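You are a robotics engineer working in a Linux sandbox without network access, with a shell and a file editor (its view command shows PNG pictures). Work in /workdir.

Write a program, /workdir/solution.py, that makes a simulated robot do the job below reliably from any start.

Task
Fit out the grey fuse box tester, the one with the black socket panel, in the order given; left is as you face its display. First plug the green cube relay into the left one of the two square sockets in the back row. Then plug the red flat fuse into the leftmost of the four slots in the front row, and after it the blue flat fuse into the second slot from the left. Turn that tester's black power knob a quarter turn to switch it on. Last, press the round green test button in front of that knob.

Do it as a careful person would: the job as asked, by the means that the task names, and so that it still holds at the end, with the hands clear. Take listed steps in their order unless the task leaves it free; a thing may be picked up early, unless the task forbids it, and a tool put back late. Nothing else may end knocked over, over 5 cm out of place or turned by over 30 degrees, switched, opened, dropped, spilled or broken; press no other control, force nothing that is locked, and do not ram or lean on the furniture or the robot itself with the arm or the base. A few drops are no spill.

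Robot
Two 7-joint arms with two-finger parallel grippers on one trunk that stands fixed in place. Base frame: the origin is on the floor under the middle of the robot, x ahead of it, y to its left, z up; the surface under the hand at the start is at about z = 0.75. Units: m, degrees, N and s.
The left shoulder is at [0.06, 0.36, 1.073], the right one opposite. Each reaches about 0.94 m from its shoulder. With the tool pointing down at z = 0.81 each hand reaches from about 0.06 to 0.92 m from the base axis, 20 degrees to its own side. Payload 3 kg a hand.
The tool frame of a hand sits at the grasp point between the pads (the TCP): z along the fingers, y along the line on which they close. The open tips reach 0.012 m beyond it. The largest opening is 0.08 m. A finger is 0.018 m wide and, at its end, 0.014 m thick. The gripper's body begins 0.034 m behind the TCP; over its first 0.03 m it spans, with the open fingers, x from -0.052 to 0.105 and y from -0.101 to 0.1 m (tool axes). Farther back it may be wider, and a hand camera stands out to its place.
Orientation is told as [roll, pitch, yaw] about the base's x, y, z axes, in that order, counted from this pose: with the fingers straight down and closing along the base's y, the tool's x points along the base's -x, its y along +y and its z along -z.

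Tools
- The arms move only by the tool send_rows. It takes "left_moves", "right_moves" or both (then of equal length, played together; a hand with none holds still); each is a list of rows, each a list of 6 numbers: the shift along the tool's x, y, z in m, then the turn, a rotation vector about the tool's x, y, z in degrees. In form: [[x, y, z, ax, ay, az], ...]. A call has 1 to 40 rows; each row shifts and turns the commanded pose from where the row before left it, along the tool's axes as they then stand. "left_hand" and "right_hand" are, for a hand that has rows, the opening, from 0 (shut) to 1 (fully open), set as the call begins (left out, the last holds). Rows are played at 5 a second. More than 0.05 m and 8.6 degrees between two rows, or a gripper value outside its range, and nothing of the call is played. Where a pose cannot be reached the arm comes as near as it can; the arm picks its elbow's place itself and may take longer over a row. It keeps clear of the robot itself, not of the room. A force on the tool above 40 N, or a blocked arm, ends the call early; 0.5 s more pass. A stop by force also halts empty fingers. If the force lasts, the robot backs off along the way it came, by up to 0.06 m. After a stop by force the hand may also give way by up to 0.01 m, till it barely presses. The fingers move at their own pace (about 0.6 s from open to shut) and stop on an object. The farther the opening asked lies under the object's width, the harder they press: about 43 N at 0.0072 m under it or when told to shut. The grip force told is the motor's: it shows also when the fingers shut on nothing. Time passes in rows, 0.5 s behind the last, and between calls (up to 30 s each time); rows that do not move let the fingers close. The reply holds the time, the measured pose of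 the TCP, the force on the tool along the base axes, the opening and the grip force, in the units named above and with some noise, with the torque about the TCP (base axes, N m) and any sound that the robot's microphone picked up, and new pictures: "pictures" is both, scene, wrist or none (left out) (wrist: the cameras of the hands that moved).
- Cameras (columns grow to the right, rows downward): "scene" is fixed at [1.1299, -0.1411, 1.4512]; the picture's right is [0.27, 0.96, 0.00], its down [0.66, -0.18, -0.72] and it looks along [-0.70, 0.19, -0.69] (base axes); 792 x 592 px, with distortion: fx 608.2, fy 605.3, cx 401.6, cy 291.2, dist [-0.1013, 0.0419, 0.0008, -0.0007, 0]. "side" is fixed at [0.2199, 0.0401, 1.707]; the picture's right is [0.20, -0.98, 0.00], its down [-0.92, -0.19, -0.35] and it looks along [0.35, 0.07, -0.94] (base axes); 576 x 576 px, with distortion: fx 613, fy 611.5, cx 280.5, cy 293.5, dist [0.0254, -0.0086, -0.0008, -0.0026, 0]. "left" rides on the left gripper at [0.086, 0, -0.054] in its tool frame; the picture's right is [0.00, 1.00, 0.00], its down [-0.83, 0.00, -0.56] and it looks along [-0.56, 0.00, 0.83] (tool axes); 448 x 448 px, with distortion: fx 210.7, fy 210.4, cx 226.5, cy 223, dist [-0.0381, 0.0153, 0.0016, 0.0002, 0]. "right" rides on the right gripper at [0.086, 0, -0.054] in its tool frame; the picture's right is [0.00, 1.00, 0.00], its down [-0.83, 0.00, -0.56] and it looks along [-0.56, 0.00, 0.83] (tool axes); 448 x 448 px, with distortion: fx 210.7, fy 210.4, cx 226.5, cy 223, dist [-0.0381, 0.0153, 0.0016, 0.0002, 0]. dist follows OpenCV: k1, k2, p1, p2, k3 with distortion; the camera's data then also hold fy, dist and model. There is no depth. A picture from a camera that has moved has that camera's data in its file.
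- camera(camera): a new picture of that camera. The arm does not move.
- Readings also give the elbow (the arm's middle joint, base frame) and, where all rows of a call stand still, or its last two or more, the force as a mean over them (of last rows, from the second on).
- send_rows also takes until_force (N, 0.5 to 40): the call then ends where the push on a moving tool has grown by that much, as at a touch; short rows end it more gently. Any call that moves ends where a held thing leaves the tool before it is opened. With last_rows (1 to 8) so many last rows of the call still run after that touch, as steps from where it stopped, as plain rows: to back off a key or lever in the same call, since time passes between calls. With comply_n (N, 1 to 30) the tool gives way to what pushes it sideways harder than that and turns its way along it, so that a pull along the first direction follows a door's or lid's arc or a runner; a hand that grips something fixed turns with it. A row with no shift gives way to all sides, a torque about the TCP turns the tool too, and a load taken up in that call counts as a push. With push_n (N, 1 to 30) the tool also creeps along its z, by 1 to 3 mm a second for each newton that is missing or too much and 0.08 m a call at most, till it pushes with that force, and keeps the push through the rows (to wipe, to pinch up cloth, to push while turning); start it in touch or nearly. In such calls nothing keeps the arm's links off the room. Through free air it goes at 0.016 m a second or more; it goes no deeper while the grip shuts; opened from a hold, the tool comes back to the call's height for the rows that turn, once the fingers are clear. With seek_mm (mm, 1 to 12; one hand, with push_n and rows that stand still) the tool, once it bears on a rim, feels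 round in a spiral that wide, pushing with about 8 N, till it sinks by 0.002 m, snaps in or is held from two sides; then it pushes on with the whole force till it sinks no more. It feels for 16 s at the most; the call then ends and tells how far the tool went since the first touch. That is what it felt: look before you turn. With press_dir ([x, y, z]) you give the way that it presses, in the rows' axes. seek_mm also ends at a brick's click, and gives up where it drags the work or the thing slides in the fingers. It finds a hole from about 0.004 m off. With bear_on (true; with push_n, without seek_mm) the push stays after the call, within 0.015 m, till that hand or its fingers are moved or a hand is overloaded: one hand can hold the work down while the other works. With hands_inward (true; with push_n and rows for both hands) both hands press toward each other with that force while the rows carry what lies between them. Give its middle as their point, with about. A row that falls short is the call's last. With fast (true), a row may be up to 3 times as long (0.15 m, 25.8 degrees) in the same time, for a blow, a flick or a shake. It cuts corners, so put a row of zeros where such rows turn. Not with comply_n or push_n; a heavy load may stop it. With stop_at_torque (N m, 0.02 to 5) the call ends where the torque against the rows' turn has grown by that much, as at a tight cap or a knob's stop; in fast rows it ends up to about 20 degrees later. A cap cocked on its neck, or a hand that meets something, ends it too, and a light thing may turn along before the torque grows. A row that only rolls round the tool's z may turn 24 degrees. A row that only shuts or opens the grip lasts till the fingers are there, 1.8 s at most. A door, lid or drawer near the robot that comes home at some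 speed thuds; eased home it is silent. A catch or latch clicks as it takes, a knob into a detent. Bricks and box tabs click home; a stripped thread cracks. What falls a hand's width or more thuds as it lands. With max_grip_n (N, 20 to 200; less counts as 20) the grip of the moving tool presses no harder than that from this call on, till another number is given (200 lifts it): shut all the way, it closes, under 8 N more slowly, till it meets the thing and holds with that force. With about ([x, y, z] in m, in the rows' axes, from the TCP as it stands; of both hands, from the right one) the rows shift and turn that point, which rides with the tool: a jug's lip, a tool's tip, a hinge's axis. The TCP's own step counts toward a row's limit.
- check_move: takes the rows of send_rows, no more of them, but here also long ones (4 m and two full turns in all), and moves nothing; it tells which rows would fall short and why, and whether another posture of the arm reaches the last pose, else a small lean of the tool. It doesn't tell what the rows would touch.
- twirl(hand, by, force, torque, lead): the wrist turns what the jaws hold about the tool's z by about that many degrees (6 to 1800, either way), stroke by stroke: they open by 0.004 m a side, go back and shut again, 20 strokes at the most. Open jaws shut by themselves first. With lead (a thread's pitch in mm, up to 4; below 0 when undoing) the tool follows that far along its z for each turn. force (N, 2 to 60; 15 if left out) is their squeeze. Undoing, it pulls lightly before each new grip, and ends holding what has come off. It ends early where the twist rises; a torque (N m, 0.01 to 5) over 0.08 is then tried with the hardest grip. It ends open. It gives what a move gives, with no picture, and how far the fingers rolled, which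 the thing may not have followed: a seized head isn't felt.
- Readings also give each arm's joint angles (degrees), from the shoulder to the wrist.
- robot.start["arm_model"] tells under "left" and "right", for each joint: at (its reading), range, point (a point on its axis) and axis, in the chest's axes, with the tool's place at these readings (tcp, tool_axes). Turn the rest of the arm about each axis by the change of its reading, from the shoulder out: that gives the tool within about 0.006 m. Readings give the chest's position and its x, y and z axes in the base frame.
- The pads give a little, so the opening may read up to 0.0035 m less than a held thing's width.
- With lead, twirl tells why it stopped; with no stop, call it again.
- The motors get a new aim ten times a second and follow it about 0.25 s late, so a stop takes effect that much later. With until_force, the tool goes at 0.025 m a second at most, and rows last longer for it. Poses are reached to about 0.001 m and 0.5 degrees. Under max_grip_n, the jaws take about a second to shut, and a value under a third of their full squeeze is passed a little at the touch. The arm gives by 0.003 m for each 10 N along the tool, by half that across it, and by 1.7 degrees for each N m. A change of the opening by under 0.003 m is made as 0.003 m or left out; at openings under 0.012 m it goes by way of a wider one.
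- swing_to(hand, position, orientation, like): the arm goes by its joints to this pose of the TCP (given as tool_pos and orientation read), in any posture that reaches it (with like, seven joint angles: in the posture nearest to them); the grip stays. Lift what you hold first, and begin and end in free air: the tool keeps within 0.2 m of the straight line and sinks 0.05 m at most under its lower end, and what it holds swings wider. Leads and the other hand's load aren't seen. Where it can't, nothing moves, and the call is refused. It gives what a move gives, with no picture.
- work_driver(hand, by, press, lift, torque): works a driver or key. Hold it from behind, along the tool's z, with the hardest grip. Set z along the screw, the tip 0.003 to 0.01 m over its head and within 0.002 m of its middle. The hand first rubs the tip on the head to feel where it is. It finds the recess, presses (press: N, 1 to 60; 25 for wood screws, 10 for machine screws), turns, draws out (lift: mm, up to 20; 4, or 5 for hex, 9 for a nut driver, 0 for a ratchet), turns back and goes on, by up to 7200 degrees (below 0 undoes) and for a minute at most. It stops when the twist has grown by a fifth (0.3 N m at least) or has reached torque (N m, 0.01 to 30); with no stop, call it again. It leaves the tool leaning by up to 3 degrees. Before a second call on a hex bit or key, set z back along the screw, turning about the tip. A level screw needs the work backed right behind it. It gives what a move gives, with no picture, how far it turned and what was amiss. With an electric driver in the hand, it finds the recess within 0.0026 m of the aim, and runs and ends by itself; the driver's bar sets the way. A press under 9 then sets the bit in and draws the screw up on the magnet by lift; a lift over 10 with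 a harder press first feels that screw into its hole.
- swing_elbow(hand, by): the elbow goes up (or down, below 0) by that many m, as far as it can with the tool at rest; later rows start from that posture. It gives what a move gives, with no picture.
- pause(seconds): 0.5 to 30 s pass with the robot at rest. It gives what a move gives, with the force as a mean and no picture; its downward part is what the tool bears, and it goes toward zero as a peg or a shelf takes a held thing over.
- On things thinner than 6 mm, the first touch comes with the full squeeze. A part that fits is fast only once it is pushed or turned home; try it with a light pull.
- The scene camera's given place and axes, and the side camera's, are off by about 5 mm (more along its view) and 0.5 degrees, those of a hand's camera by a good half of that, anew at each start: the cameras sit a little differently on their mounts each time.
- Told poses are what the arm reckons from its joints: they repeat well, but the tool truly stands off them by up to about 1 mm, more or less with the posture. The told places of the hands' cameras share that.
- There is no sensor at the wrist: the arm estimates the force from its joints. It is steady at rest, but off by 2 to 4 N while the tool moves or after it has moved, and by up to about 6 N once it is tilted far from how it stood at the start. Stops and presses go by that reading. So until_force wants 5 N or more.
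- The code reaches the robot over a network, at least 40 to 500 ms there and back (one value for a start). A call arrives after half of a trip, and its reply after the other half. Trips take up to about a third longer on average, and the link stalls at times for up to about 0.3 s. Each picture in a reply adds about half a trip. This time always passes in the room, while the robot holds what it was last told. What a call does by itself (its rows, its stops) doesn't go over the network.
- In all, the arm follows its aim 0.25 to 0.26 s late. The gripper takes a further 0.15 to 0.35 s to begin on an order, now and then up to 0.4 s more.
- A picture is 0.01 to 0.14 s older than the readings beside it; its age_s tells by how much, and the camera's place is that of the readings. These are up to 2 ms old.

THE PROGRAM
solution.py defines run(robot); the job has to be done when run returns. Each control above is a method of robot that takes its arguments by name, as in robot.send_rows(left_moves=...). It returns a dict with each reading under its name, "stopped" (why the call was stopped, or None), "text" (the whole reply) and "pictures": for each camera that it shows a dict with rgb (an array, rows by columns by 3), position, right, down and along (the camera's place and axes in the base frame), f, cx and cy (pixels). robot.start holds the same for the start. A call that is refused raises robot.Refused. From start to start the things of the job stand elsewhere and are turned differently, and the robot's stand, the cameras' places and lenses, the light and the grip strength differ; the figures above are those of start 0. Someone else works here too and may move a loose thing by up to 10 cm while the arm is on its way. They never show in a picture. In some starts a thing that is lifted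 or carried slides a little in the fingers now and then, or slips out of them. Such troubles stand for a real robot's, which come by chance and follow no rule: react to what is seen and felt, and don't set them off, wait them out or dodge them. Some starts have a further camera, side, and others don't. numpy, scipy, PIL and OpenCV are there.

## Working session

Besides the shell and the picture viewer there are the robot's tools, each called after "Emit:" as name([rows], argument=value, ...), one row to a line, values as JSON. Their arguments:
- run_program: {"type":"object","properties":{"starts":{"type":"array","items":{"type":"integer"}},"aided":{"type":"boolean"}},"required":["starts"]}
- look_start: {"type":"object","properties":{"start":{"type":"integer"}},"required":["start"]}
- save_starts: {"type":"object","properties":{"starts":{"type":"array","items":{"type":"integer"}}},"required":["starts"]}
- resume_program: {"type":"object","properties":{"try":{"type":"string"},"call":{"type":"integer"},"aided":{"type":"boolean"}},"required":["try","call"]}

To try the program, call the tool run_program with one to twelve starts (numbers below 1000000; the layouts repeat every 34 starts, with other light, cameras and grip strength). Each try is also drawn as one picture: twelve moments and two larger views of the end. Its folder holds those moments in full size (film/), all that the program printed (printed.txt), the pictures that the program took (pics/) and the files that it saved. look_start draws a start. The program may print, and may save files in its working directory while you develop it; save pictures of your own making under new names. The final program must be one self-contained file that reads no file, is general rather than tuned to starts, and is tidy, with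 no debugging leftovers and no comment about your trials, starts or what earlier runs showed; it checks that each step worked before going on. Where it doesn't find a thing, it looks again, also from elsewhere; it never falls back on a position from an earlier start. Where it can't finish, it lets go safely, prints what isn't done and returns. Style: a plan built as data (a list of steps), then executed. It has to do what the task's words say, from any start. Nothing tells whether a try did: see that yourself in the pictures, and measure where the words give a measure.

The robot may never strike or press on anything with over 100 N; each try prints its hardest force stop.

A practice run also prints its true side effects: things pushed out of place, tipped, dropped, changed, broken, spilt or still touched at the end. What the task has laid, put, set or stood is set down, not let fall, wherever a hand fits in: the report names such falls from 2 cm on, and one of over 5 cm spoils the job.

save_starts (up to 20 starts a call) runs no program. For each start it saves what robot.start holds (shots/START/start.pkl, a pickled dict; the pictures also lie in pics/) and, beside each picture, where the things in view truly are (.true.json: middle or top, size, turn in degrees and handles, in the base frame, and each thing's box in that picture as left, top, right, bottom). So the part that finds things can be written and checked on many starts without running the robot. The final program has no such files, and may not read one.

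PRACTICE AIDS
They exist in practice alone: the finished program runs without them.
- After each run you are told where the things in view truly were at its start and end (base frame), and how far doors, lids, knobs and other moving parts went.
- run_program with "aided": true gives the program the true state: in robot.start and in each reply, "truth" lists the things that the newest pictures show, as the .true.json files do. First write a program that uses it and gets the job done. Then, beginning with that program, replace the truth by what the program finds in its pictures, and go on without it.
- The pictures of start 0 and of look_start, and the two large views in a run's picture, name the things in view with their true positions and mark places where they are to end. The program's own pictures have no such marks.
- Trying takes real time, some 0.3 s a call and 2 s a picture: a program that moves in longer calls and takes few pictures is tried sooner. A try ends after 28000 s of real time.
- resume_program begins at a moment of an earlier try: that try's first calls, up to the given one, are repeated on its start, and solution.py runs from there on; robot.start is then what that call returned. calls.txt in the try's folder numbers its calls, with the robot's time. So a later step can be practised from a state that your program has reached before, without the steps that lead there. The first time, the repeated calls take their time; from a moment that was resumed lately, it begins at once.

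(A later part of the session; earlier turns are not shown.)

```bash
cd /workdir; wc -l src/*.py; cat src/a_head.py src/b_geom.py src/c_view.py
```

```text
   62 src/a_head.py
   60 src/b_geom.py
  131 src/c_view.py
  177 src/d_parts.py
  102 src/e_arms.py
  190 src/f_plan.py
  417 src/g_job.py
 1139 total
"""Fit out the fuse box tester: relay, red fuse, blue fuse, power knob, test button.

Lengths are in metres and angles in degrees. The tester's frame has its origin on the black panel in
the middle of the left relay socket, x toward the display, y to the left and z up. A part's frame has
its origin in the middle of the plastic body, with the pins along -z. Poses are 4 x 4 matrices.
"""
import itertools
import math
from dataclasses import dataclass, replace

import cv2
import numpy as np
from scipy.ndimage import gaussian_filter, map_coordinates
from scipy.optimize import least_squares
from scipy.spatial.transform import Rotation


@dataclass(frozen=True)
class Part:
    name: str
    colour: str
    half: tuple      # half sizes of the plastic body
    pins: float      # length of the pins under the body
    fits: tuple      # turns about z in which it fits its socket
    socket: tuple    # x, y in the tester's frame
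    hand: str        # the hand on whose side it lies


RELAY = Part("green relay", "green", (0.014, 0.014, 0.014), 0.008, (0, 90, 180, 270), (0.0, 0.0), "left")
RED_FUSE = Part("red fuse", "red", (0.0045, 0.0145, 0.011), 0.012, (0, 180), (-0.077, 0.028), "right")
BLUE_FUSE = Part("blue fuse", "blue", (0.0045, 0.0145, 0.011), 0.012, (0, 180), (-0.077, -0.027), "right")
PARTS = (RELAY, RED_FUSE, BLUE_FUSE)

# The tester, in its own frame. Boxes are (x0, x1, y0, y1, top).
TABLE_Z = -0.04
DECK = (-0.141, 0.141, -0.271, 0.071, -0.01)
PANEL = (-0.114, 0.028, -0.173, 0.06, 0.0)
TOWER = (0.07, 0.141, -0.271, 0.071, 0.09)
COLLAR_Z = 0.014
COLLARS = ([(-0.088, -0.066, 0.007 - 0.055 * i, 0.049 - 0.055 * i, COLLAR_Z) for i in range(4)]
           + [(-0.0205, 0.0205, y - 0.0205, y + 0.0205, COLLAR_Z) for y in (0.0, -0.1)])
LABELS = [(-0.098, 0.028 - 0.055 * i) for i in range(4)] + [(-0.0305, 0.0), (-0.0305, -0.1)]
LABEL_HALF = (0.0058, 0.0183)
LABEL_Z = 0.0005
KNOB = (0.018, -0.225)
KNOB_TOP = 0.016
BUTTON = (-0.077, -0.225)
BUTTON_TOP = 0.001
EDGE_RADIUS = 0.001     # of the parts' bodies

# The hands, in the tool's frame.
FULL_GAP = 0.08
FINGER_HALF = 0.0088
FINGER_TIP = 0.0123
CAMERA = np.array([0.086, 0.0, -0.054])
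CAMERA_AIM = np.array([-0.41, 0.0, 0.912])      # into the part of the picture that the fingers leave free
WRIST_FROM = -125       # yaws are counted from here on, so that no turn runs into the wrist's end
TIP_ROOM = 0.0008       # left between the fingertips and the surface under a flat part
RELEASE = 0.007         # how much wider than a part the fingers open to let go of it
CLUTTER_Z = -0.002      # other things on the table stay under this level of the tester's frame
HOVER = 0.045
TABLE_HEIGHT = 0.75


# ---------------------------------------------------------------- geometry

TOOL_DOWN = np.diag([-1.0, 1.0, -1.0, 1.0])
CORNERS = np.array(list(itertools.product((-1.0, 1.0), repeat=3)))


def rigid(shift=(0, 0, 0), turn=(0, 0, 0)):
    """The pose with this origin and this rotation vector."""
    pose = np.eye(4)
    pose[:3, :3] = Rotation.from_rotvec(np.array(turn, float), degrees=True).as_matrix()
    pose[:3, 3] = shift
    return pose


def yawed(angle):
    return rigid(turn=(0, 0, angle))


def tool(place, yaw=0.0, tilt=0.0):
    """A tool pose: fingers down, tilted (over 0 lifts the camera side), then turned about the vertical."""
    return rigid(place) @ yawed(yaw) @ rigid(turn=(0, tilt, 0)) @ TOOL_DOWN


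def raised(pose, height):
    return rigid((0, 0, height)) @ pose


def nudged(pose, change, axes):
    """The pose shifted and turned about its own origin; change holds both, along the given axes."""
    moved = rigid(pose[:3, 3] + axes[:3, :3] @ change[:3], axes[:3, :3] @ change[3:])
    moved[:3, :3] = moved[:3, :3] @ pose[:3, :3]
    return moved


def lattice(xs, ys, zs):
    return np.array(list(itertools.product(xs, ys, zs)), float)


def apply(pose, points):
    return np.asarray(points, float) @ pose[:3, :3].T + pose[:3, 3]


def inv(pose):
    return np.linalg.inv(pose)


def difference(a, b):
    """Shift and rotation vector from pose a to pose b, in a's axes."""
    d = inv(a) @ b
    return np.r_[d[:3, 3], Rotation.from_matrix(d[:3, :3]).as_rotvec(degrees=True)]


def distance(a, b):
    return float(np.linalg.norm(a[:3, 3] - b[:3, 3]))


def angle_between(a, b):
    return float(np.linalg.norm(difference(a, b)[3:]))


# ---------------------------------------------------------------- pictures

class View:
    """A picture with its camera. A hand camera's place is corrected by the mount found for it."""

    def __init__(self, picture, mount=None):
        self.rgb = np.asarray(picture["rgb"], np.float32)
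        self.grey = gaussian_filter(self.rgb.mean(axis=2), 0.5)
        self.told = np.eye(4)
        self.told[:3] = np.array([picture[k] for k in ("right", "down", "along", "position")]).T
        self.pose = self.told if mount is None else self.told @ mount
        self.focal = np.array([picture["f"], picture.get("fy", picture["f"])])
        self.centre = np.array([picture["cx"], picture["cy"]])
        self.dist = np.array(picture.get("dist", np.zeros(5)), float)

    def project(self, points, pose=None):
        """Pixels of base-frame points; those outside the lens's field get a far-off pixel."""
        local = apply(inv(self.pose if pose is None else pose), points)
        x, y = (local[..., i] / np.maximum(local[..., 2], 1e-4) for i in (0, 1))
        k1, k2, p1, p2, k3 = self.dist
        r = x * x + y * y
        radial = 1 + r * (k1 + r * (k2 + r * k3))
        bent = np.stack([x * radial + 2 * p1 * x * y + p2 * (r + 2 * x * x),
                         y * radial + 2 * p2 * x * y + p1 * (r + 2 * y * y)], axis=-1)
        return np.where((r < 3)[..., None], bent * self.focal + self.centre, -1e3)

    def unproject(self, pixels):
        """Where the rays through these pixels meet the camera's plane z = 1."""
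        flat = (np.asarray(pixels, float).reshape(-1, 1, 2) - self.centre) / self.focal
        return cv2.undistortPoints(flat, np.eye(3), self.dist).reshape(-1, 2)

    def on_level(self, pixel, z):
        ray = self.pose[:3, :3] @ np.r_[self.unproject(pixel)[0], 1.0]
        return self.pose[:3, 3] + ray * (z - self.pose[2, 3]) / min(ray[2], -1e-3)

    def inside(self, pixels, margin=2):
        return ((pixels >= margin) & (pixels <= np.array(self.grey.shape[::-1]) - 1 - margin)).all(axis=-1)

    def sample(self, image, points):
        pixels = self.project(points).astype(np.float32)
        return cv2.remap(image, pixels[..., 0], pixels[..., 1], cv2.INTER_LINEAR)


def spot_tester(view, z):
    """Best match of the black panel and its white labels on the level z: (score, tester pose)."""
    cell, half = 0.003, 230
    steps = cell * np.arange(-half, half + 1)
    middle = np.array([0.65, 0.0, z])
    grid = np.stack([*np.meshgrid(steps, steps, indexing="ij"), np.zeros((len(steps),) * 2)], axis=-1)
    level = np.sqrt(view.sample(view.grey, grid + middle))
    xs, ys = np.arange(PANEL[0] - 0.009, PANEL[1], cell), np.arange(PANEL[2] - 0.015, PANEL[3], cell)
    x, y = np.meshgrid(xs, ys, indexing="ij")
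    pattern = 0.6 * ((x < PANEL[0]) | (y < PANEL[2]))
    for lx, ly in LABELS:
        pattern[(abs(x - lx) < LABEL_HALF[0]) & (abs(y - ly) < LABEL_HALF[1])] = 1.0
    pattern = gaussian_filter(pattern, 0.8).astype(np.float32)
    grain = np.random.default_rng(0).random(level.shape, np.float32)    # blank areas must match nothing

    def match(yaw):
        turned = cv2.warpAffine(level, cv2.getRotationMatrix2D((half, half), -yaw, 1), level.shape) + grain
        _, score, _, (col, row) = cv2.minMaxLoc(cv2.matchTemplate(turned, pattern, cv2.TM_CCOEFF_NORMED))
        return score, yaw, rigid(middle) @ yawed(yaw) @ rigid((steps[row] - xs[0], steps[col] - ys[0], 0))

    _, rough, _ = max((match(yaw) for yaw in range(-60, 61, 5)), key=lambda m: m[0])
    score, _, pose = max((match(rough + d) for d in range(-3, 4)), key=lambda m: m[0])
    return score, pose


def label_rims():
    """Points on the labels' rims and the outward directions there, in the tester's frame."""
    rim = [((s, t), (s, 0, 0)) for s in (-1, 1) for t in np.linspace(-0.8, 0.8, 7)]
    rim += [((t, s), (0, s, 0)) for s in (-1, 1) for t in (-0.4, 0, 0.4)]
    points = [(*(np.multiply(at, LABEL_HALF) + label), LABEL_Z) for label in LABELS for at, _ in rim]
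    return np.array(points), np.array([out for _ in LABELS for _, out in rim], float)


RIM_POINTS, RIM_OUT = label_rims()


def find_rims(view, camera, tester, reach):
    """The white-to-black steps within reach pixels of the expected rims: (pixels, normals, found)."""
    def pixels(points):
        return view.project(apply(tester, points), camera)

    start = pixels(RIM_POINTS)
    normal = (pixels(RIM_POINTS + 1e-3 * np.cross(RIM_OUT, (0, 0, 1))) - start)[:, ::-1] * (1, -1)
    normal *= np.sign(((pixels(RIM_POINTS + 1e-3 * RIM_OUT) - start) * normal).sum(axis=1))[:, None]
    normal /= np.maximum(np.linalg.norm(normal, axis=1), 1e-9)[:, None]
    steps = np.arange(-reach, reach + 0.01, 0.25)
    line = start[:, None] + steps[None, :, None] * normal[:, None]
    profile = map_coordinates(view.grey, [line[..., 1], line[..., 0]], order=3, mode="nearest")
    fall = profile[:, :-2] - profile[:, 2:]
    peak = fall.argmax(axis=1)
    found = (peak > 0) & (peak < fall.shape[1] - 1) & view.inside(start, 5)
    found &= fall.max(axis=1) > max(6.0, 0.4 * np.percentile(fall.max(axis=1), 80))
    peak = np.clip(peak, 1, fall.shape[1] - 2)
    a, b, c = (fall[np.arange(len(peak)), peak + d] for d in (-1, 0, 1))
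    offset = steps[peak + 1] + 0.125 * (a - c) / np.minimum(a - 2 * b + c, -1e-6)
    return start + offset[:, None] * normal, normal, found


def fit_labels(views, mount, tester, mount_doubt, tester_doubt, reaches):
    """Adjust a hand camera's mount and the tester's pose till the labels' rims match the views.

    The doubts are (metres, degrees). Returns the mount, the tester and the share of rim points matched.
    """
    doubt = np.r_[np.repeat(mount_doubt, 3), np.repeat(tester_doubt, (3, 1)), 0.0003]

    def poses(x):
        d = x * doubt
        return mount @ rigid(d[:3], d[3:6]), tester @ rigid(d[6:9], (0, 0, d[9]))

    def misses(x, rims):
        m, t = poses(x)
        points = apply(t, RIM_POINTS + x[10] * doubt[10] * RIM_OUT)
        return np.concatenate([((v.project(points, v.told @ m) - at) * normal).sum(axis=1)[found]
                               for v, (at, normal, found) in zip(views, rims)])

    x = np.zeros(11)
    for reach in reaches:
        m, t = poses(x)
        rims = [find_rims(v, v.told @ m, t, reach) for v in views]
        x = least_squares(lambda x: np.r_[soften(misses(x, rims), reach / 4), 0.7 * x], x).x
    return (*poses(x), float((abs(misses(x, rims)) < 0.7).sum()) / (len(RIM_POINTS) * len(views)))


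def soften(misses, scale):
    """Residuals whose squares grow only slowly beyond scale, so that outliers count little."""
    return np.sign(misses) * scale * np.sqrt(np.log1p((misses / scale) ** 2))
```

```bash
cd /workdir; cat src/d_parts.py src/e_arms.py
```

```text
# ---------------------------------------------------------------- parts in pictures

def tint(view, colour):
    """How far that colour's channel stands above the other two, pixel by pixel."""
    return cv2.GaussianBlur(view.rgb @ np.float32([1 if c == colour else -0.5 for c in ("red", "green", "blue")]),
                            (0, 0), 0.7)


def patches(view, colour):
    """Contours of the patches of that colour."""
    red, green, blue = np.moveaxis(cv2.GaussianBlur(view.rgb, (0, 0), 0.6), 2, 0)
    own, rival = {"red": (red, np.maximum(blue, 2 * green - blue)),     # orange isn't red
                  "green": (green, np.maximum(red, blue)),
                  "blue": (blue, np.maximum(red, green))}[colour]
    mask = cv2.morphologyEx(np.uint8(own - rival > 0.22 * (own + 15)), cv2.MORPH_CLOSE, np.ones((3, 3)))
    contours, _ = cv2.findContours(mask, cv2.RETR_EXTERNAL, cv2.CHAIN_APPROX_NONE)
    return [c for c in contours if cv2.contourArea(c) >= 15]


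def hull_area(pixels):
    return cv2.contourArea(cv2.convexHull(np.float32(pixels).reshape(-1, 2)))


def middle_of(contour):
    moments = cv2.moments(cv2.convexHull(contour))
    return np.array([moments["m10"], moments["m01"]]) / moments["m00"]


def usual_area(view, part, place):
    """About how many pixels the part covers when it rests there."""
    flat = np.sort(part.half)[::-1]
    return np.mean([hull_area(view.project(apply(rigid(place) @ yawed(a), CORNERS * flat))) for a in (0, 45, 90)])


def patch_at(view, part, place, reach):
    """The patch of the part's colour and about its size that lies nearest to a place, or None."""
    pixel, area = view.project(place), usual_area(view, part, place)
    reach *= view.focal[0] / np.linalg.norm(place - view.pose[:3, 3])
    near = [(np.linalg.norm(middle_of(c) - pixel), c) for c in patches(view, part.colour)
            if 0.2 * area < hull_area(c) < 2.5 * area]
    return min((n for n in near if n[0] < reach), key=lambda n: n[0], default=(0, None))[1]


class Outline:
    """The rim of a patch, found to a fraction of a pixel and freed of the lens's distortion."""

    def __init__(self, view, contour, colour):
        self.view = view
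        self.middle = view.unproject(middle_of(contour))[0]
        hull = cv2.convexHull(contour, clockwise=False)[:, 0].astype(float)
        along = np.r_[0, np.cumsum(np.linalg.norm(np.roll(hull, -1, axis=0) - hull, axis=1))]
        at = np.linspace(0, along[-1], 80, endpoint=False)
        rim = np.c_[tuple(np.interp(at, along, np.r_[c, c[0]]) for c in hull.T)]
        normal = (np.roll(rim, -1, axis=0) - np.roll(rim, 1, axis=0))[:, ::-1] * (1, -1)
        normal /= np.maximum(np.linalg.norm(normal, axis=1), 1e-9)[:, None]
        steps = np.arange(-2.5, 2.6, 0.25)
        line = rim[:, None] + steps[None, :, None] * normal[:, None]
        profile = map_coordinates(tint(view, colour), [line[..., 1], line[..., 0]], order=1, mode="nearest")
        change = profile[:, :-4] - profile[:, 4:]
        weight = np.maximum(change - 0.6 * change.max(axis=1, keepdims=True), 1e-6)
        edge = rim + normal * (weight @ steps[2:-2] / weight.sum(axis=1))[:, None]
        real = np.array([abs(cv2.pointPolygonTest(contour, tuple(p), True)) < 2 for p in rim])
        self.points = view.unproject(edge)[real & view.inside(rim)]

    def misses(self, part, pose):
        """How many pixels each rim point lies outside the part's silhouette at that pose."""
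        local = apply(inv(self.view.pose) @ pose, CORNERS * (np.array(part.half) - EDGE_RADIUS))
        depth = np.maximum(local[:, 2], 1e-3)
        flat = local[:, :2] / depth[:, None]
        order = cv2.convexHull(np.float32(flat), clockwise=False, returnPoints=False)[:, 0]
        corner = flat[order]
        side = np.roll(corner, -1, axis=0) - corner
        length = np.maximum((side ** 2).sum(axis=1), 1e-18)
        offset = self.points[:, None] - corner
        share = np.clip((offset * side).sum(axis=-1) / length, 0, 1)
        gap = np.linalg.norm(offset - share[..., None] * side, axis=-1).min(axis=1)
        outside = (offset[..., 0] * side[:, 1] - offset[..., 1] * side[:, 0] > 0).any(axis=1)
        return (np.where(outside, gap, -gap) - EDGE_RADIUS / depth.mean()) * self.view.focal[0]

    def match(self, part, pose):
        """The share of the rim that lies on the part's silhouette."""
        return float((abs(self.misses(part, pose)) < 1.3).sum()) / max(len(self.points), 50)


def fit_part(part, outlines, guess, doubt, axes=np.eye(4)):
    """The pose near guess that suits the outlines best, and its cost.

    doubt tells how far the guess may be off: three shifts and three turns, along the given axes.
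    """
    def residuals(x, scale):
        at = nudged(guess, x * doubt, axes)
        return np.concatenate([soften(o.misses(part, at), scale) for o in outlines] + [0.7 * x])

    x = np.zeros(6)
    for scale in (3.0, 0.7):
        result = least_squares(residuals, x, args=(scale,), ftol=1e-4, xtol=1e-4, max_nfev=25)
        x = result.x
    return nudged(guess, x * doubt, axes), result.cost


class Imprint:
    """The edges and print of a held part in the hand's camera; a later picture tells how it has slid."""

    def __init__(self, part, view, pose):
        self.part = part
        camera = apply(inv(pose), view.pose[:3, 3])
        faces = []
        for axis, half in enumerate(part.half):
            if abs(camera[axis]) - half > 0.3 * np.linalg.norm(camera):
                spans = [np.arange(-h - 0.001, h + 0.0011, 0.0005) for h in part.half]
                spans[axis] = [math.copysign(half, camera[axis])]
                faces.append(lattice(*spans))
        self.points = np.concatenate(faces)
        self.pattern = self.read(self.detail(view), view, pose)

    def detail(self, view):
        image = tint(view, self.part.colour)
        return image - cv2.GaussianBlur(image, (0, 0), 2.0)

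    def read(self, image, view, pose):
        values = map_coordinates(image, view.project(apply(pose, self.points)).T[::-1], order=1, mode="nearest")
        return values / max(values.std(), 1e-6)

    def follow(self, view, guess, axes):
        """The pose near guess, slid and turned between the pads, that suits the view best, and how well (up to 1)."""
        image = self.detail(view)

        def pose(x):
            return nudged(guess, np.array([0.003 * x[0], 0.0005 * x[1], 0.003 * x[2], 0, 4 * x[3], 0]), axes)

        def residuals(x):
            return np.r_[soften(self.read(image, view, pose(x - 1)) - self.pattern, 1.0), x - 1]

        best = pose(least_squares(residuals, np.ones(4), diff_step=0.02, xtol=1e-3, ftol=1e-5, max_nfev=30).x - 1)
        return best, float(np.mean(self.read(image, view, best) * self.pattern))


def crossing(outlines):
    """The point nearest to the rays through the outlines' middles."""
    rays = [o.view.pose[:3, :3] @ np.r_[o.middle, 1.0] for o in outlines]
    across = [np.eye(3) - np.outer(r, r) / (r @ r) for r in rays]
    return np.linalg.lstsq(sum(across), sum(a @ o.view.pose[:3, 3] for a, o in zip(across, outlines)), rcond=None)[0]


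def body_pose(part, outlines):
    """The pose of the part's body from two or more outlines; which way the pins point is left open."""
    place = rigid(crossing(outlines))
    if part is RELAY:
        level = [yawed(a) for a in (0, 30, 60)]
    else:
        level = [yawed(a) @ rigid(turn=t) for t in ((0, 90, 0), (90, 0, 0), (0, 0, 0)) for a in (0, 45, 90, 135)]
    best = min((fit_part(part, outlines, place @ s, (0.01, 0.01, 0.01, 1, 1, 40)) for s in level), key=lambda f: f[1])
    if min(o.match(part, best[0]) for o in outlines) > 0.8:
        return best[0]
    askew = [rigid(turn=t) for t in Rotation.random(12, random_state=0).as_rotvec(degrees=True)]
    free = min((fit_part(part, outlines, s, (0.01, 0.01, 0.01, 40, 40, 40))
                for s in [best[0]] + [place @ a for a in askew]), key=lambda f: f[1])
    return free[0] if free[1] < 0.6 * best[1] else best[0]


def pin_box(part):
    """The corners of the space that the pins take."""
    return CORNERS * (*part.half[:2], part.pins / 2) - (0, 0, part.half[2] + part.pins / 2)


def pin_texture(part, pose, views):
    """How busy the pictures are where the pins would show beside the body."""
    found = []
    for view in views:
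        mask = np.zeros(view.grey.shape, np.uint8)
        for corners, value in ((pin_box(part), 1), (CORNERS * (np.array(part.half) + 0.0025), 0)):
            cv2.fillConvexPoly(mask, cv2.convexHull(np.int32(np.round(view.project(apply(pose, corners))))), value)
        smooth = np.log(cv2.GaussianBlur(view.rgb, (0, 0), 0.8) + 20)
        found.extend(np.linalg.norm(np.concatenate(np.gradient(smooth, axis=(0, 1)), axis=2)[mask > 0], axis=1))
    return float(np.sum(found)) / (len(found) + 60)


# ---------------------------------------------------------------- arms

class Trouble(Exception):
    """Something did not go as it should; the step may be tried again."""


def heading(pose):
    """A tool pose's turn about the vertical, within the wrist's range, and its lean from straight down."""
    turn = pose @ TOOL_DOWN
    yaw = math.degrees(math.atan2(turn[1, 0] - turn[0, 1], turn[0, 0] + turn[1, 1]))
    yaw = (yaw - WRIST_FROM) % 360 + WRIST_FROM
    return yaw, difference(yawed(yaw), turn)[3:]


def between(a, b, step=0.03, turn=7.0):
    """Tool poses on the straight way from a (left out) to b."""
    (yaw_a, lean_a), (yaw_b, lean_b) = heading(a), heading(b)
    count = max(1, math.ceil(distance(a, b) / step),
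                math.ceil((abs(yaw_b - yaw_a) + np.linalg.norm(lean_b - lean_a)) / turn))
    return [rigid(a[:3, 3] + s * (b[:3, 3] - a[:3, 3])) @ yawed(yaw_a + s * (yaw_b - yaw_a))
            @ rigid(turn=lean_a + s * (lean_b - lean_a)) @ TOOL_DOWN for s in np.arange(1, count + 1) / count]


def rows_through(poses, step=0.03, turn=7.0):
    fine = poses[:1] + [p for a, b in zip(poses, poses[1:]) for p in between(a, b, step, turn)]
    return [difference(a, b).tolist() for a, b in zip(fine, fine[1:])]


class Arm:
    """One arm with its gripper and camera."""

    def __init__(self, robot, name, readings):
        self.robot, self.name = robot, name
        self.readings = readings        # shared by both arms
        self.rest_joints = list(readings[name + "_joint angles"])
        self.mount = None

    @property
    def pose(self):
        turn = Rotation.from_euler("xyz", self.readings[self.name + "_orientation"], degrees=True)
        return rigid(self.readings[self.name + "_tool_pos"], turn.as_rotvec(degrees=True)) @ TOOL_DOWN

    @property
    def gap(self):
        return self.readings[self.name + "_finger_gap"]

    def call(self, control, **arguments):
        try:
            reply = getattr(self.robot, control)(**arguments)
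        except self.robot.Refused as refusal:
            raise Trouble(f"{control} was refused: {refusal}") from refusal
        self.readings.update(reply)
        return reply

    def play(self, rows, gap=None, **options):
        """Play rows. True if they ended at the touch that until_force asks for."""
        if gap is not None:
            options[self.name + "_hand"] = gap / FULL_GAP
        for first in range(0, len(rows), 40):
            stopped = self.call("send_rows", **{self.name + "_moves": rows[first:first + 40]}, **options)["stopped"]
            if stopped and "as much as was asked" in stopped:
                return True
            if stopped:
                raise Trouble(f"the {self.name} hand was stopped: {stopped}")
        return False

    def move(self, *poses, step=0.03, turn=7.0, **options):
        """Go through the poses. True if a touch ended the move."""
        if self.play(rows_through([self.pose, *poses], step, turn), **options):
            return True
        if distance(self.pose, poses[-1]) > 0.015 or angle_between(self.pose, poses[-1]) > 5:
            raise Trouble(f"the {self.name} hand fell short of a pose")
        return False

    def settle(self, pose):
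        """Take out what a move has left over."""
        for _ in range(2):
            if distance(self.pose, pose) > 0.0003 or angle_between(self.pose, pose) > 0.4:
                self.move(pose)

    def feel(self, pose, force=6, step=0.004):
        """Go slowly toward a pose. True if something was touched on the way."""
        return self.move(pose, step=step, until_force=force)

    def set_gap(self, gap, grip_force=200):
        self.play([[0.0] * 6] * 7, gap, max_grip_n=grip_force)

    def reaches(self, poses):
        """Whether rows would take the tool through these poses."""
        rows = rows_through([self.pose, *poses], step=0.15, turn=25.0)
        return len(rows) <= 40 and "fall short" not in self.call("check_move", **{self.name + "_moves": rows})["text"]

    def swing(self, pose):
        """Go to a pose by the joints, back into a posture like the first."""
        orientation = Rotation.from_matrix((pose @ TOOL_DOWN)[:3, :3]).as_euler("xyz", degrees=True)
        self.call("swing_to", hand=self.name, position=pose[:3, 3].tolist(), orientation=orientation.tolist(),
                  like=self.rest_joints)

    def look(self):
        return View(self.call("camera", camera=self.name)["pictures"][self.name], self.mount)
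```

```bash
cd /workdir; cat src/f_plan.py; cat dev/tail.py dev/b.sh
```

```text
# ---------------------------------------------------------------- room and grasps

def finger_points(gap):
    return np.concatenate([lattice((-FINGER_HALF, 0, FINGER_HALF),
                                   np.outer((-1, 1), gap / 2 + np.linspace(0, 0.014 + 0.28 * (FINGER_TIP - z), 3)).ravel(),
                                   (z,)) for z in np.linspace(-0.034, FINGER_TIP, 9)])


HAND_POINTS = np.concatenate([
    lattice((-0.02, 0, 0.02), np.linspace(-0.102, 0.102, 15), (-0.034,)),                   # palm
    lattice((-0.032, 0.032), np.linspace(-0.104, 0.104, 15), (-0.055, -0.075, -0.1)),       # body
    lattice((-0.052, -0.04), (-0.017, 0, 0.017), (-0.045, -0.065, -0.085)),                 # block on its back
    lattice((0.05, 0.07, 0.09, 0.105), (-0.024, 0, 0.024), (-0.059, -0.085)),               # camera
    lattice((0.075,), (-0.024, 0, 0.024), (-0.04,)),
    lattice((-0.05, 0, 0.05), (-0.05, 0, 0.05), (-0.13, -0.17, -0.21, -0.26))])             # wrist
PAD_POINTS = lattice(np.linspace(-0.008, 0.008, 9), (0,), np.linspace(-0.005, 0.011, 9))


def part_points(part):
    return np.concatenate([CORNERS * part.half, pin_box(part) * (0.5, 0.7, 1)])


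class Room:
    """What the hands have to keep clear of: table, tester and the parts where they were last seen."""

    def __init__(self, tester):
        self.tester = tester
        self.places = {}

    @property
    def table(self):
        return self.tester[2, 3] + TABLE_Z

    def local(self, points):
        return apply(inv(self.tester), points)

    def boxes(self, but):
        boxes = [DECK, PANEL, TOWER, *COLLARS]
        for part, pose in self.places.items():
            if part is not but:
                points = self.local(apply(pose, part_points(part)))
                (x0, y0, _), (x1, y1, top) = points.min(axis=0), points.max(axis=0)
                boxes.append((x0 - 0.004, x1 + 0.004, y0 - 0.004, y1 + 0.004, top))
        return np.array(boxes).T

    def clearance(self, points, but=None, floor=TABLE_Z):
        x, y, z = self.local(points).T[..., None]
        x0, x1, y0, y1, top = self.boxes(but)
        beside = np.maximum(np.maximum(x0 - x, x - x1), np.maximum(y0 - y, y - y1)) - 0.001
        return min(np.maximum(beside, z - top).min(), z.min() - floor)

    def fits(self, pose, gap, but):
        """Whether the hand has room at that tool pose."""
        return (self.clearance(apply(pose, finger_points(gap)), but) > 0.0005
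                and self.clearance(apply(pose, HAND_POINTS), but) > 0.003)

    def way(self, start, goal, part=None, held=None):
        """Tool poses from start to goal: up as far as needed, across, and down."""
        if np.linalg.norm((goal - start)[:2, 3]) < 0.01 and angle_between(start, goal) < 8:
            return [goal]
        points = np.concatenate([HAND_POINTS, finger_points(FULL_GAP), finger_points(0)]
                                + ([] if held is None else [apply(held, part_points(part))]))
        for level in min(start[2, 3], goal[2, 3]) + np.arange(0, 0.3, 0.015):
            a, b = (raised(p, max(0, level - p[2, 3])) for p in (start, goal))
            across = np.concatenate([apply(p, points) for p in [a, *between(a, b, 0.015)]])
            if self.clearance(across, None if held is None else part, CLUTTER_Z) > 0.012:
                break
        return [p for p, end in ((a, start), (b, goal)) if distance(p, end) > 0.001] + [goal]

    def seat(self, part):
        return self.tester @ rigid((*part.socket, part.pins + part.half[2]))

    def laid_on_table(self, part, pose):
        """The pose made level and brought to the table's height, if it is nearly so."""
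        up = max(np.r_[pose[:3, :3].T, -pose[:3, :3].T], key=lambda axis: axis[2])
        if up[2] < 0.98:
            return pose
        level = nudged(pose, np.r_[0, 0, 0, np.degrees(np.cross(up, (0, 0, 1)))], np.eye(4))
        return raised(level, self.table - apply(level, part_points(part))[:, 2].min())

    def free_spot(self, part, near):
        """A place on the table in front of the tester, well away from the other parts."""
        others = [p[:3, 3] for other, p in self.places.items() if other is not part]
        spots = apply(self.tester, lattice((-0.27,), np.arange(-0.18, 0.19, 0.03), (TABLE_Z,)))
        return max(spots, key=lambda s: min([0.12] + [np.linalg.norm(s - o) for o in others])
                   - 0.02 * np.linalg.norm(s - near))


@dataclass
class Transfer:
    """One pick and place: the tool's poses at both ends."""
    pick: np.ndarray
    place: np.ndarray
    width: float        # of the part between the pads
    gap: float          # of the open fingers
    on_floor: bool      # the fingertips go right down to the table under the part
    to_socket: bool
    square: bool = True     # the pads lie flat on two sides of the part


SIDES = (0, 0.005, -0.005, 0.01, -0.01, 0.015, -0.015)                      # off the middle of a face
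HEIGHTS = ((0.008, 0), (0, 0.5), (0.014, 0.5), (0.02, 1.5), (-0.014, 1.5))  # along the body, and their cost


def grasps(part, pose):
    """Tool poses that take the part by two sides: (cost, tool pose, width, on_floor)."""
    floor = apply(pose, part_points(part))[:, 2].min()
    for quarter, tilt in itertools.product((0, 90, 180, 270), range(-180, 180, 10)):
        axes = pose @ yawed(quarter) @ tool((0, 0, 0), 0, tilt)
        if abs(axes[2, 1]) > 0.6 or axes[2, 2] > -0.55:
            continue
        width = 2 * part.half[0 if quarter % 180 else 1]
        up = np.array([0, 0, 1.0]) - axes[2, 1] * axes[:3, 1]
        for side, (height, dislike) in itertools.product(SIDES if part is RELAY else (0,), HEIGHTS):
            grasp = pose @ yawed(quarter) @ tool((side, 0, height), 0, tilt)
            lift = max(0.0, floor + TIP_ROOM - apply(grasp, finger_points(width))[:, 2].min())
            grasp[:3, 3] += lift * up / up[2]
            touching = (abs(apply(inv(pose) @ grasp, PAD_POINTS)) <= part.half).all(axis=1).mean()
            if touching > 0.12:
                yield dislike + 80 * abs(side) - touching + awkwardness(grasp, 60), grasp, width, lift > 0


def awkwardness(pose, lean_scale):
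    yaw, lean = heading(pose)
    return abs(yaw - 10) / 120 + np.linalg.norm(lean) / lean_scale


def goals(room, part, pose, on_table):
    """Where the part may go next: (cost, pose, to_socket). Where its socket can't be had, the table serves."""
    if on_table:
        for turn in part.fits:
            yield 0, room.seat(part) @ yawed(turn), True
    spot = room.free_spot(part, pose[:3, 3])
    lying = [rigid(turn=(0, 90, 0)) @ yawed(turn) for turn in part.fits]
    if part is RELAY:
        rests = [(10, yawed(a)) for a in part.fits] + [(20, yawed(a) @ r) for a in (0, 90, 180, 270) for r in lying]
    else:
        rests = [(10 if a == -90 else 20, yawed(a) @ r) for a in (-90, 0, 90, 180) for r in lying]
    for cost, rest in rests:
        rest[:3, :3] = room.tester[:3, :3] @ rest[:3, :3]
        yield cost, rigid(spot - (0, 0, apply(rest, part_points(part))[:, 2].min())) @ rest, False


def square_transfers(room, part, pose, on_table):
    """Transfers that hold the part by two sides, so that it can be turned over: (cost, transfer)."""
    ends = list(goals(room, part, pose, on_table))
    for cost, grasp, width, on_floor in grasps(part, pose):
        for margin, dislike in ((0.016, 0), (0.008, 1)):
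            if room.fits(grasp, width + margin, part):
                for end_cost, end, to_socket in ends:
                    place = end @ inv(pose) @ grasp
                    if abs(place[2, 1]) < 0.6 and place[2, 2] < -0.55:
                        yield (cost + dislike + end_cost + awkwardness(place, 30),
                               Transfer(grasp, place, width, width + margin, on_floor and on_table, to_socket))
                break


def rough_transfers(room, part, pose):
    """Transfers that take the part from above by whatever can be reached, to the free table: (cost, transfer)."""
    body = apply(pose, lattice(*(np.linspace(-h, h, 9) for h in part.half)))
    whole = np.r_[body, apply(pose, part_points(part))]
    bottom, top = whole[:, 2].min(), body[:, 2].max()
    spot = room.free_spot(part, pose[:3, 3])
    for yaw, tilt, side in itertools.product(range(-100, 200, 10), (0, 25, -25), (0, 0.007, -0.007)):
        aslant = 1 - abs(yawed(yaw)[:3, 1] @ pose[:3, :3]).max()
        for tips in np.arange(max(bottom + 0.0015, top - 0.018), top - 0.003, 0.002):
            grasp = tool((*pose[:2, 3], 0), yaw, tilt) @ rigid((side, 0, 0))
            grasp = raised(grasp, tips - apply(grasp, finger_points(0))[:, 2].min())
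            x, y, z = apply(inv(grasp), whole).T
            in_the_way = (abs(x) < FINGER_HALF + 0.003) & (z < FINGER_TIP + 0.003)
            pinched = ((abs(x) < FINGER_HALF) & (z < FINGER_TIP - 0.002)).sum()
            if pinched < 8:
                break
            low, high = y[in_the_way].min(), y[in_the_way].max()
            grasp = grasp @ rigid((0, (low + high) / 2, 0))
            if room.fits(grasp, high - low + 0.006, part):
                place = rigid(spot - (0, 0, bottom)) @ yawed(-yaw) @ rigid((*-pose[:2, 3], 0)) @ grasp
                yield (5 * aslant + 80 * abs(side) + 0.02 / (top - tips) + awkwardness(grasp, 30),
                       Transfer(grasp, place, high - low, high - low + 0.006, False, False, False))
                break


def transfers(room, part, pose, on_table):
    """Transfers for which the hand has room at both ends, the best first."""
    for options in (square_transfers(room, part, pose, on_table), rough_transfers(room, part, pose)):
        for _, transfer in sorted(options, key=lambda option: option[0]):
            if room.fits(transfer.place, transfer.width + RELEASE, part):
                yield transfer


# ======== development recorder
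import pickle as _pk, traceback as _tb
_LOG=[];_OUT=open('out.txt','w');_TRUTH=[[]]
def _say(*a): print(*a,file=_OUT,flush=True)
def _f(v,k=1,d=1): return np.round(np.asarray(v,float)*k,d).tolist()
def _d(a,b): return _f(difference(a,b)*[1000,1000,1000,1,1,1])
class _Rec:
    def __init__(s,r): s._r=r;s.start=r.start;s.Refused=r.Refused;_LOG.append(('start',{},r.start));s.t=0
    def __getattr__(s,n):
        def f(**k):
            rep=getattr(s._r,n)(**k);_LOG.append((n,k,rep))
            if rep.get('truth'): _TRUTH[0]=rep['truth']
            if n=='check_move' and 'fall short' in rep['text']: _say('   #%d'%(len(_LOG)-1),rep['text'][:130].replace('\n',' '))
            if n=='send_rows':
                h='left' if 'left_moves' in k else 'right'
                ex=[l[:90] for l in rep['text'].split('\n') if l.startswith('heard') or 'out of reach' in l]
                if rep['stopped'] or ex: _say('   #%d t%.0f'%(len(_LOG)-1,rep['t']),h[0],rep[h+'_tool_pos'],rep[h+'_contact_force'],rep[h+'_finger_gap'],(rep['stopped'] or '').replace('the force on the tool changed by as much as was asked','touch')[:110].split(';')[0],ex or '')
            return rep
        return f
def _true(part,p):
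    c=[t for t in _TRUTH[0] if t['name']==('cube relay' if part is RELAY else 'flat-pin fuse')]
    if not c: return ''
    m=apply(p,(0,0,-part.pins/2));t=min(c,key=lambda t:np.linalg.norm(t['centre']-m))
    return 'err %s yaw %s tilt %s'%(_f(m-t['centre'],1000),t['yaw'],t['tilt'])
def _desc(p): return '%s z-axis %s y-yaw %.1f'%(_f(p[:3,3],1,4),_f(p[:3,2],1,2),math.degrees(math.atan2(p[1,1],p[0,1])))
def _wrap(cls,name,after):
    old=getattr(cls,name)
    def new(s,*a,**k):
        r=old(s,*a,**k)
        try: after(s,r,*a)
        except Exception: _say(_tb.format_exc())
        return r
    setattr(cls,name,new)
def _n(): return '#%d'%(len(_LOG)-1)
_wrap(Job,'calibrate',lambda s,r:(_say(_n(),'calib',s.arm.name,_d(np.eye(4),s.arm.mount),'tester',_f(s.room.tester[:3,3],1,4),_d(np.eye(4),s.room.tester)[5]),_LOG[-1][1].update(calib=(s.arm.name,s.arm.mount,s.room.tester))))
_wrap(Job,'examine',lambda s,r,part,place:_say(_n(),'examine',part.name,_f(place,1,3),r if r is None or r=='seated' else (_desc(r.pose),bool(r.on_table),_true(part,r.pose))))
_wrap(Job,'choose',lambda s,r,part,*a:_say(_n(),'choose',[(round(heading(p)[0]),_f(heading(p)[1],1,0)[:2]) for p in (r.pick,r.place)],_f((inv(a[0].pose)@r.pick)[:3,3],1000),r.gap,r.on_floor,r.to_socket))
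_wrap(Job,'pick',lambda s,r,part,*a:_say(_n(),'picked gap',s.arm.gap,'held',_f(s.load[1][:3,3],1000),_true(part,s.arm.pose@s.load[1])))
_wrap(Job,'see_load',lambda s,r,im:(_say(_n(),'load slid',_d(im._held,s.load[1]),'now',_true(s.load[0],s.arm.pose@s.load[1]),'like',im._l[-2:]),_LOG[-1][1].update(load=(s.load[0].name,im._i,im._held,s.arm.pose,s.arm.mount))))
_wrap(Imprint,'follow',lambda s,r,*a:s._l.append(round(r[1],2)))
def _im(s,r,part,view,pose):
    s._l=[];s._i=len(_LOG)-1;s._held=inv(_J[0].arm.pose)@pose;_LOG[-1][1].update(pose=_J[0].arm.pose)
_wrap(Imprint,'__init__',_im)
_J=[];_wrap(Job,'__init__',lambda s,r,*a:_J.append(s))
_wrap(Job,'tester_in',lambda s,r,v:_say(_n(),'tester_in',_d(s.room.tester,r)))
_lg=Job.let_go
def _let(s):
    p=s.arm.pose@s.load[1];_say(_n(),'let go: vs seat',_f(p[:3,3]-s.room.seat(s.load[0])[:3,3],1000),_true(s.load[0],p));_lg(s)
Job.let_go=_let
_fp=fit_part
def fit_part(part,outlines,guess,doubt,*a):
    r=_fp(part,outlines,guess,doubt,*a)
    if doubt[0]!=0.01: _say('      fit',_d(guess,r[0]),'match',[round(o.match(part,r[0]),2) for o in outlines]) if distance(guess,r[0])<0.02 else 0
    return r
_run=run
def print(*a,**k):
    import builtins
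    if 'file' not in k: _say('>>',*a)
    else: builtins.print(*a,**k)
def run(robot):
    try: _run(_Rec(robot))
    except BaseException: _say(_tb.format_exc());raise
    finally: _pk.dump(_LOG,open('log.pkl','wb'))
#!/bin/bash
cd /workdir; cat src/[a-g]_*.py dev/tail.py $@ > solution.py; python3 -c "import ast;ast.parse(open('solution.py').read())"
```

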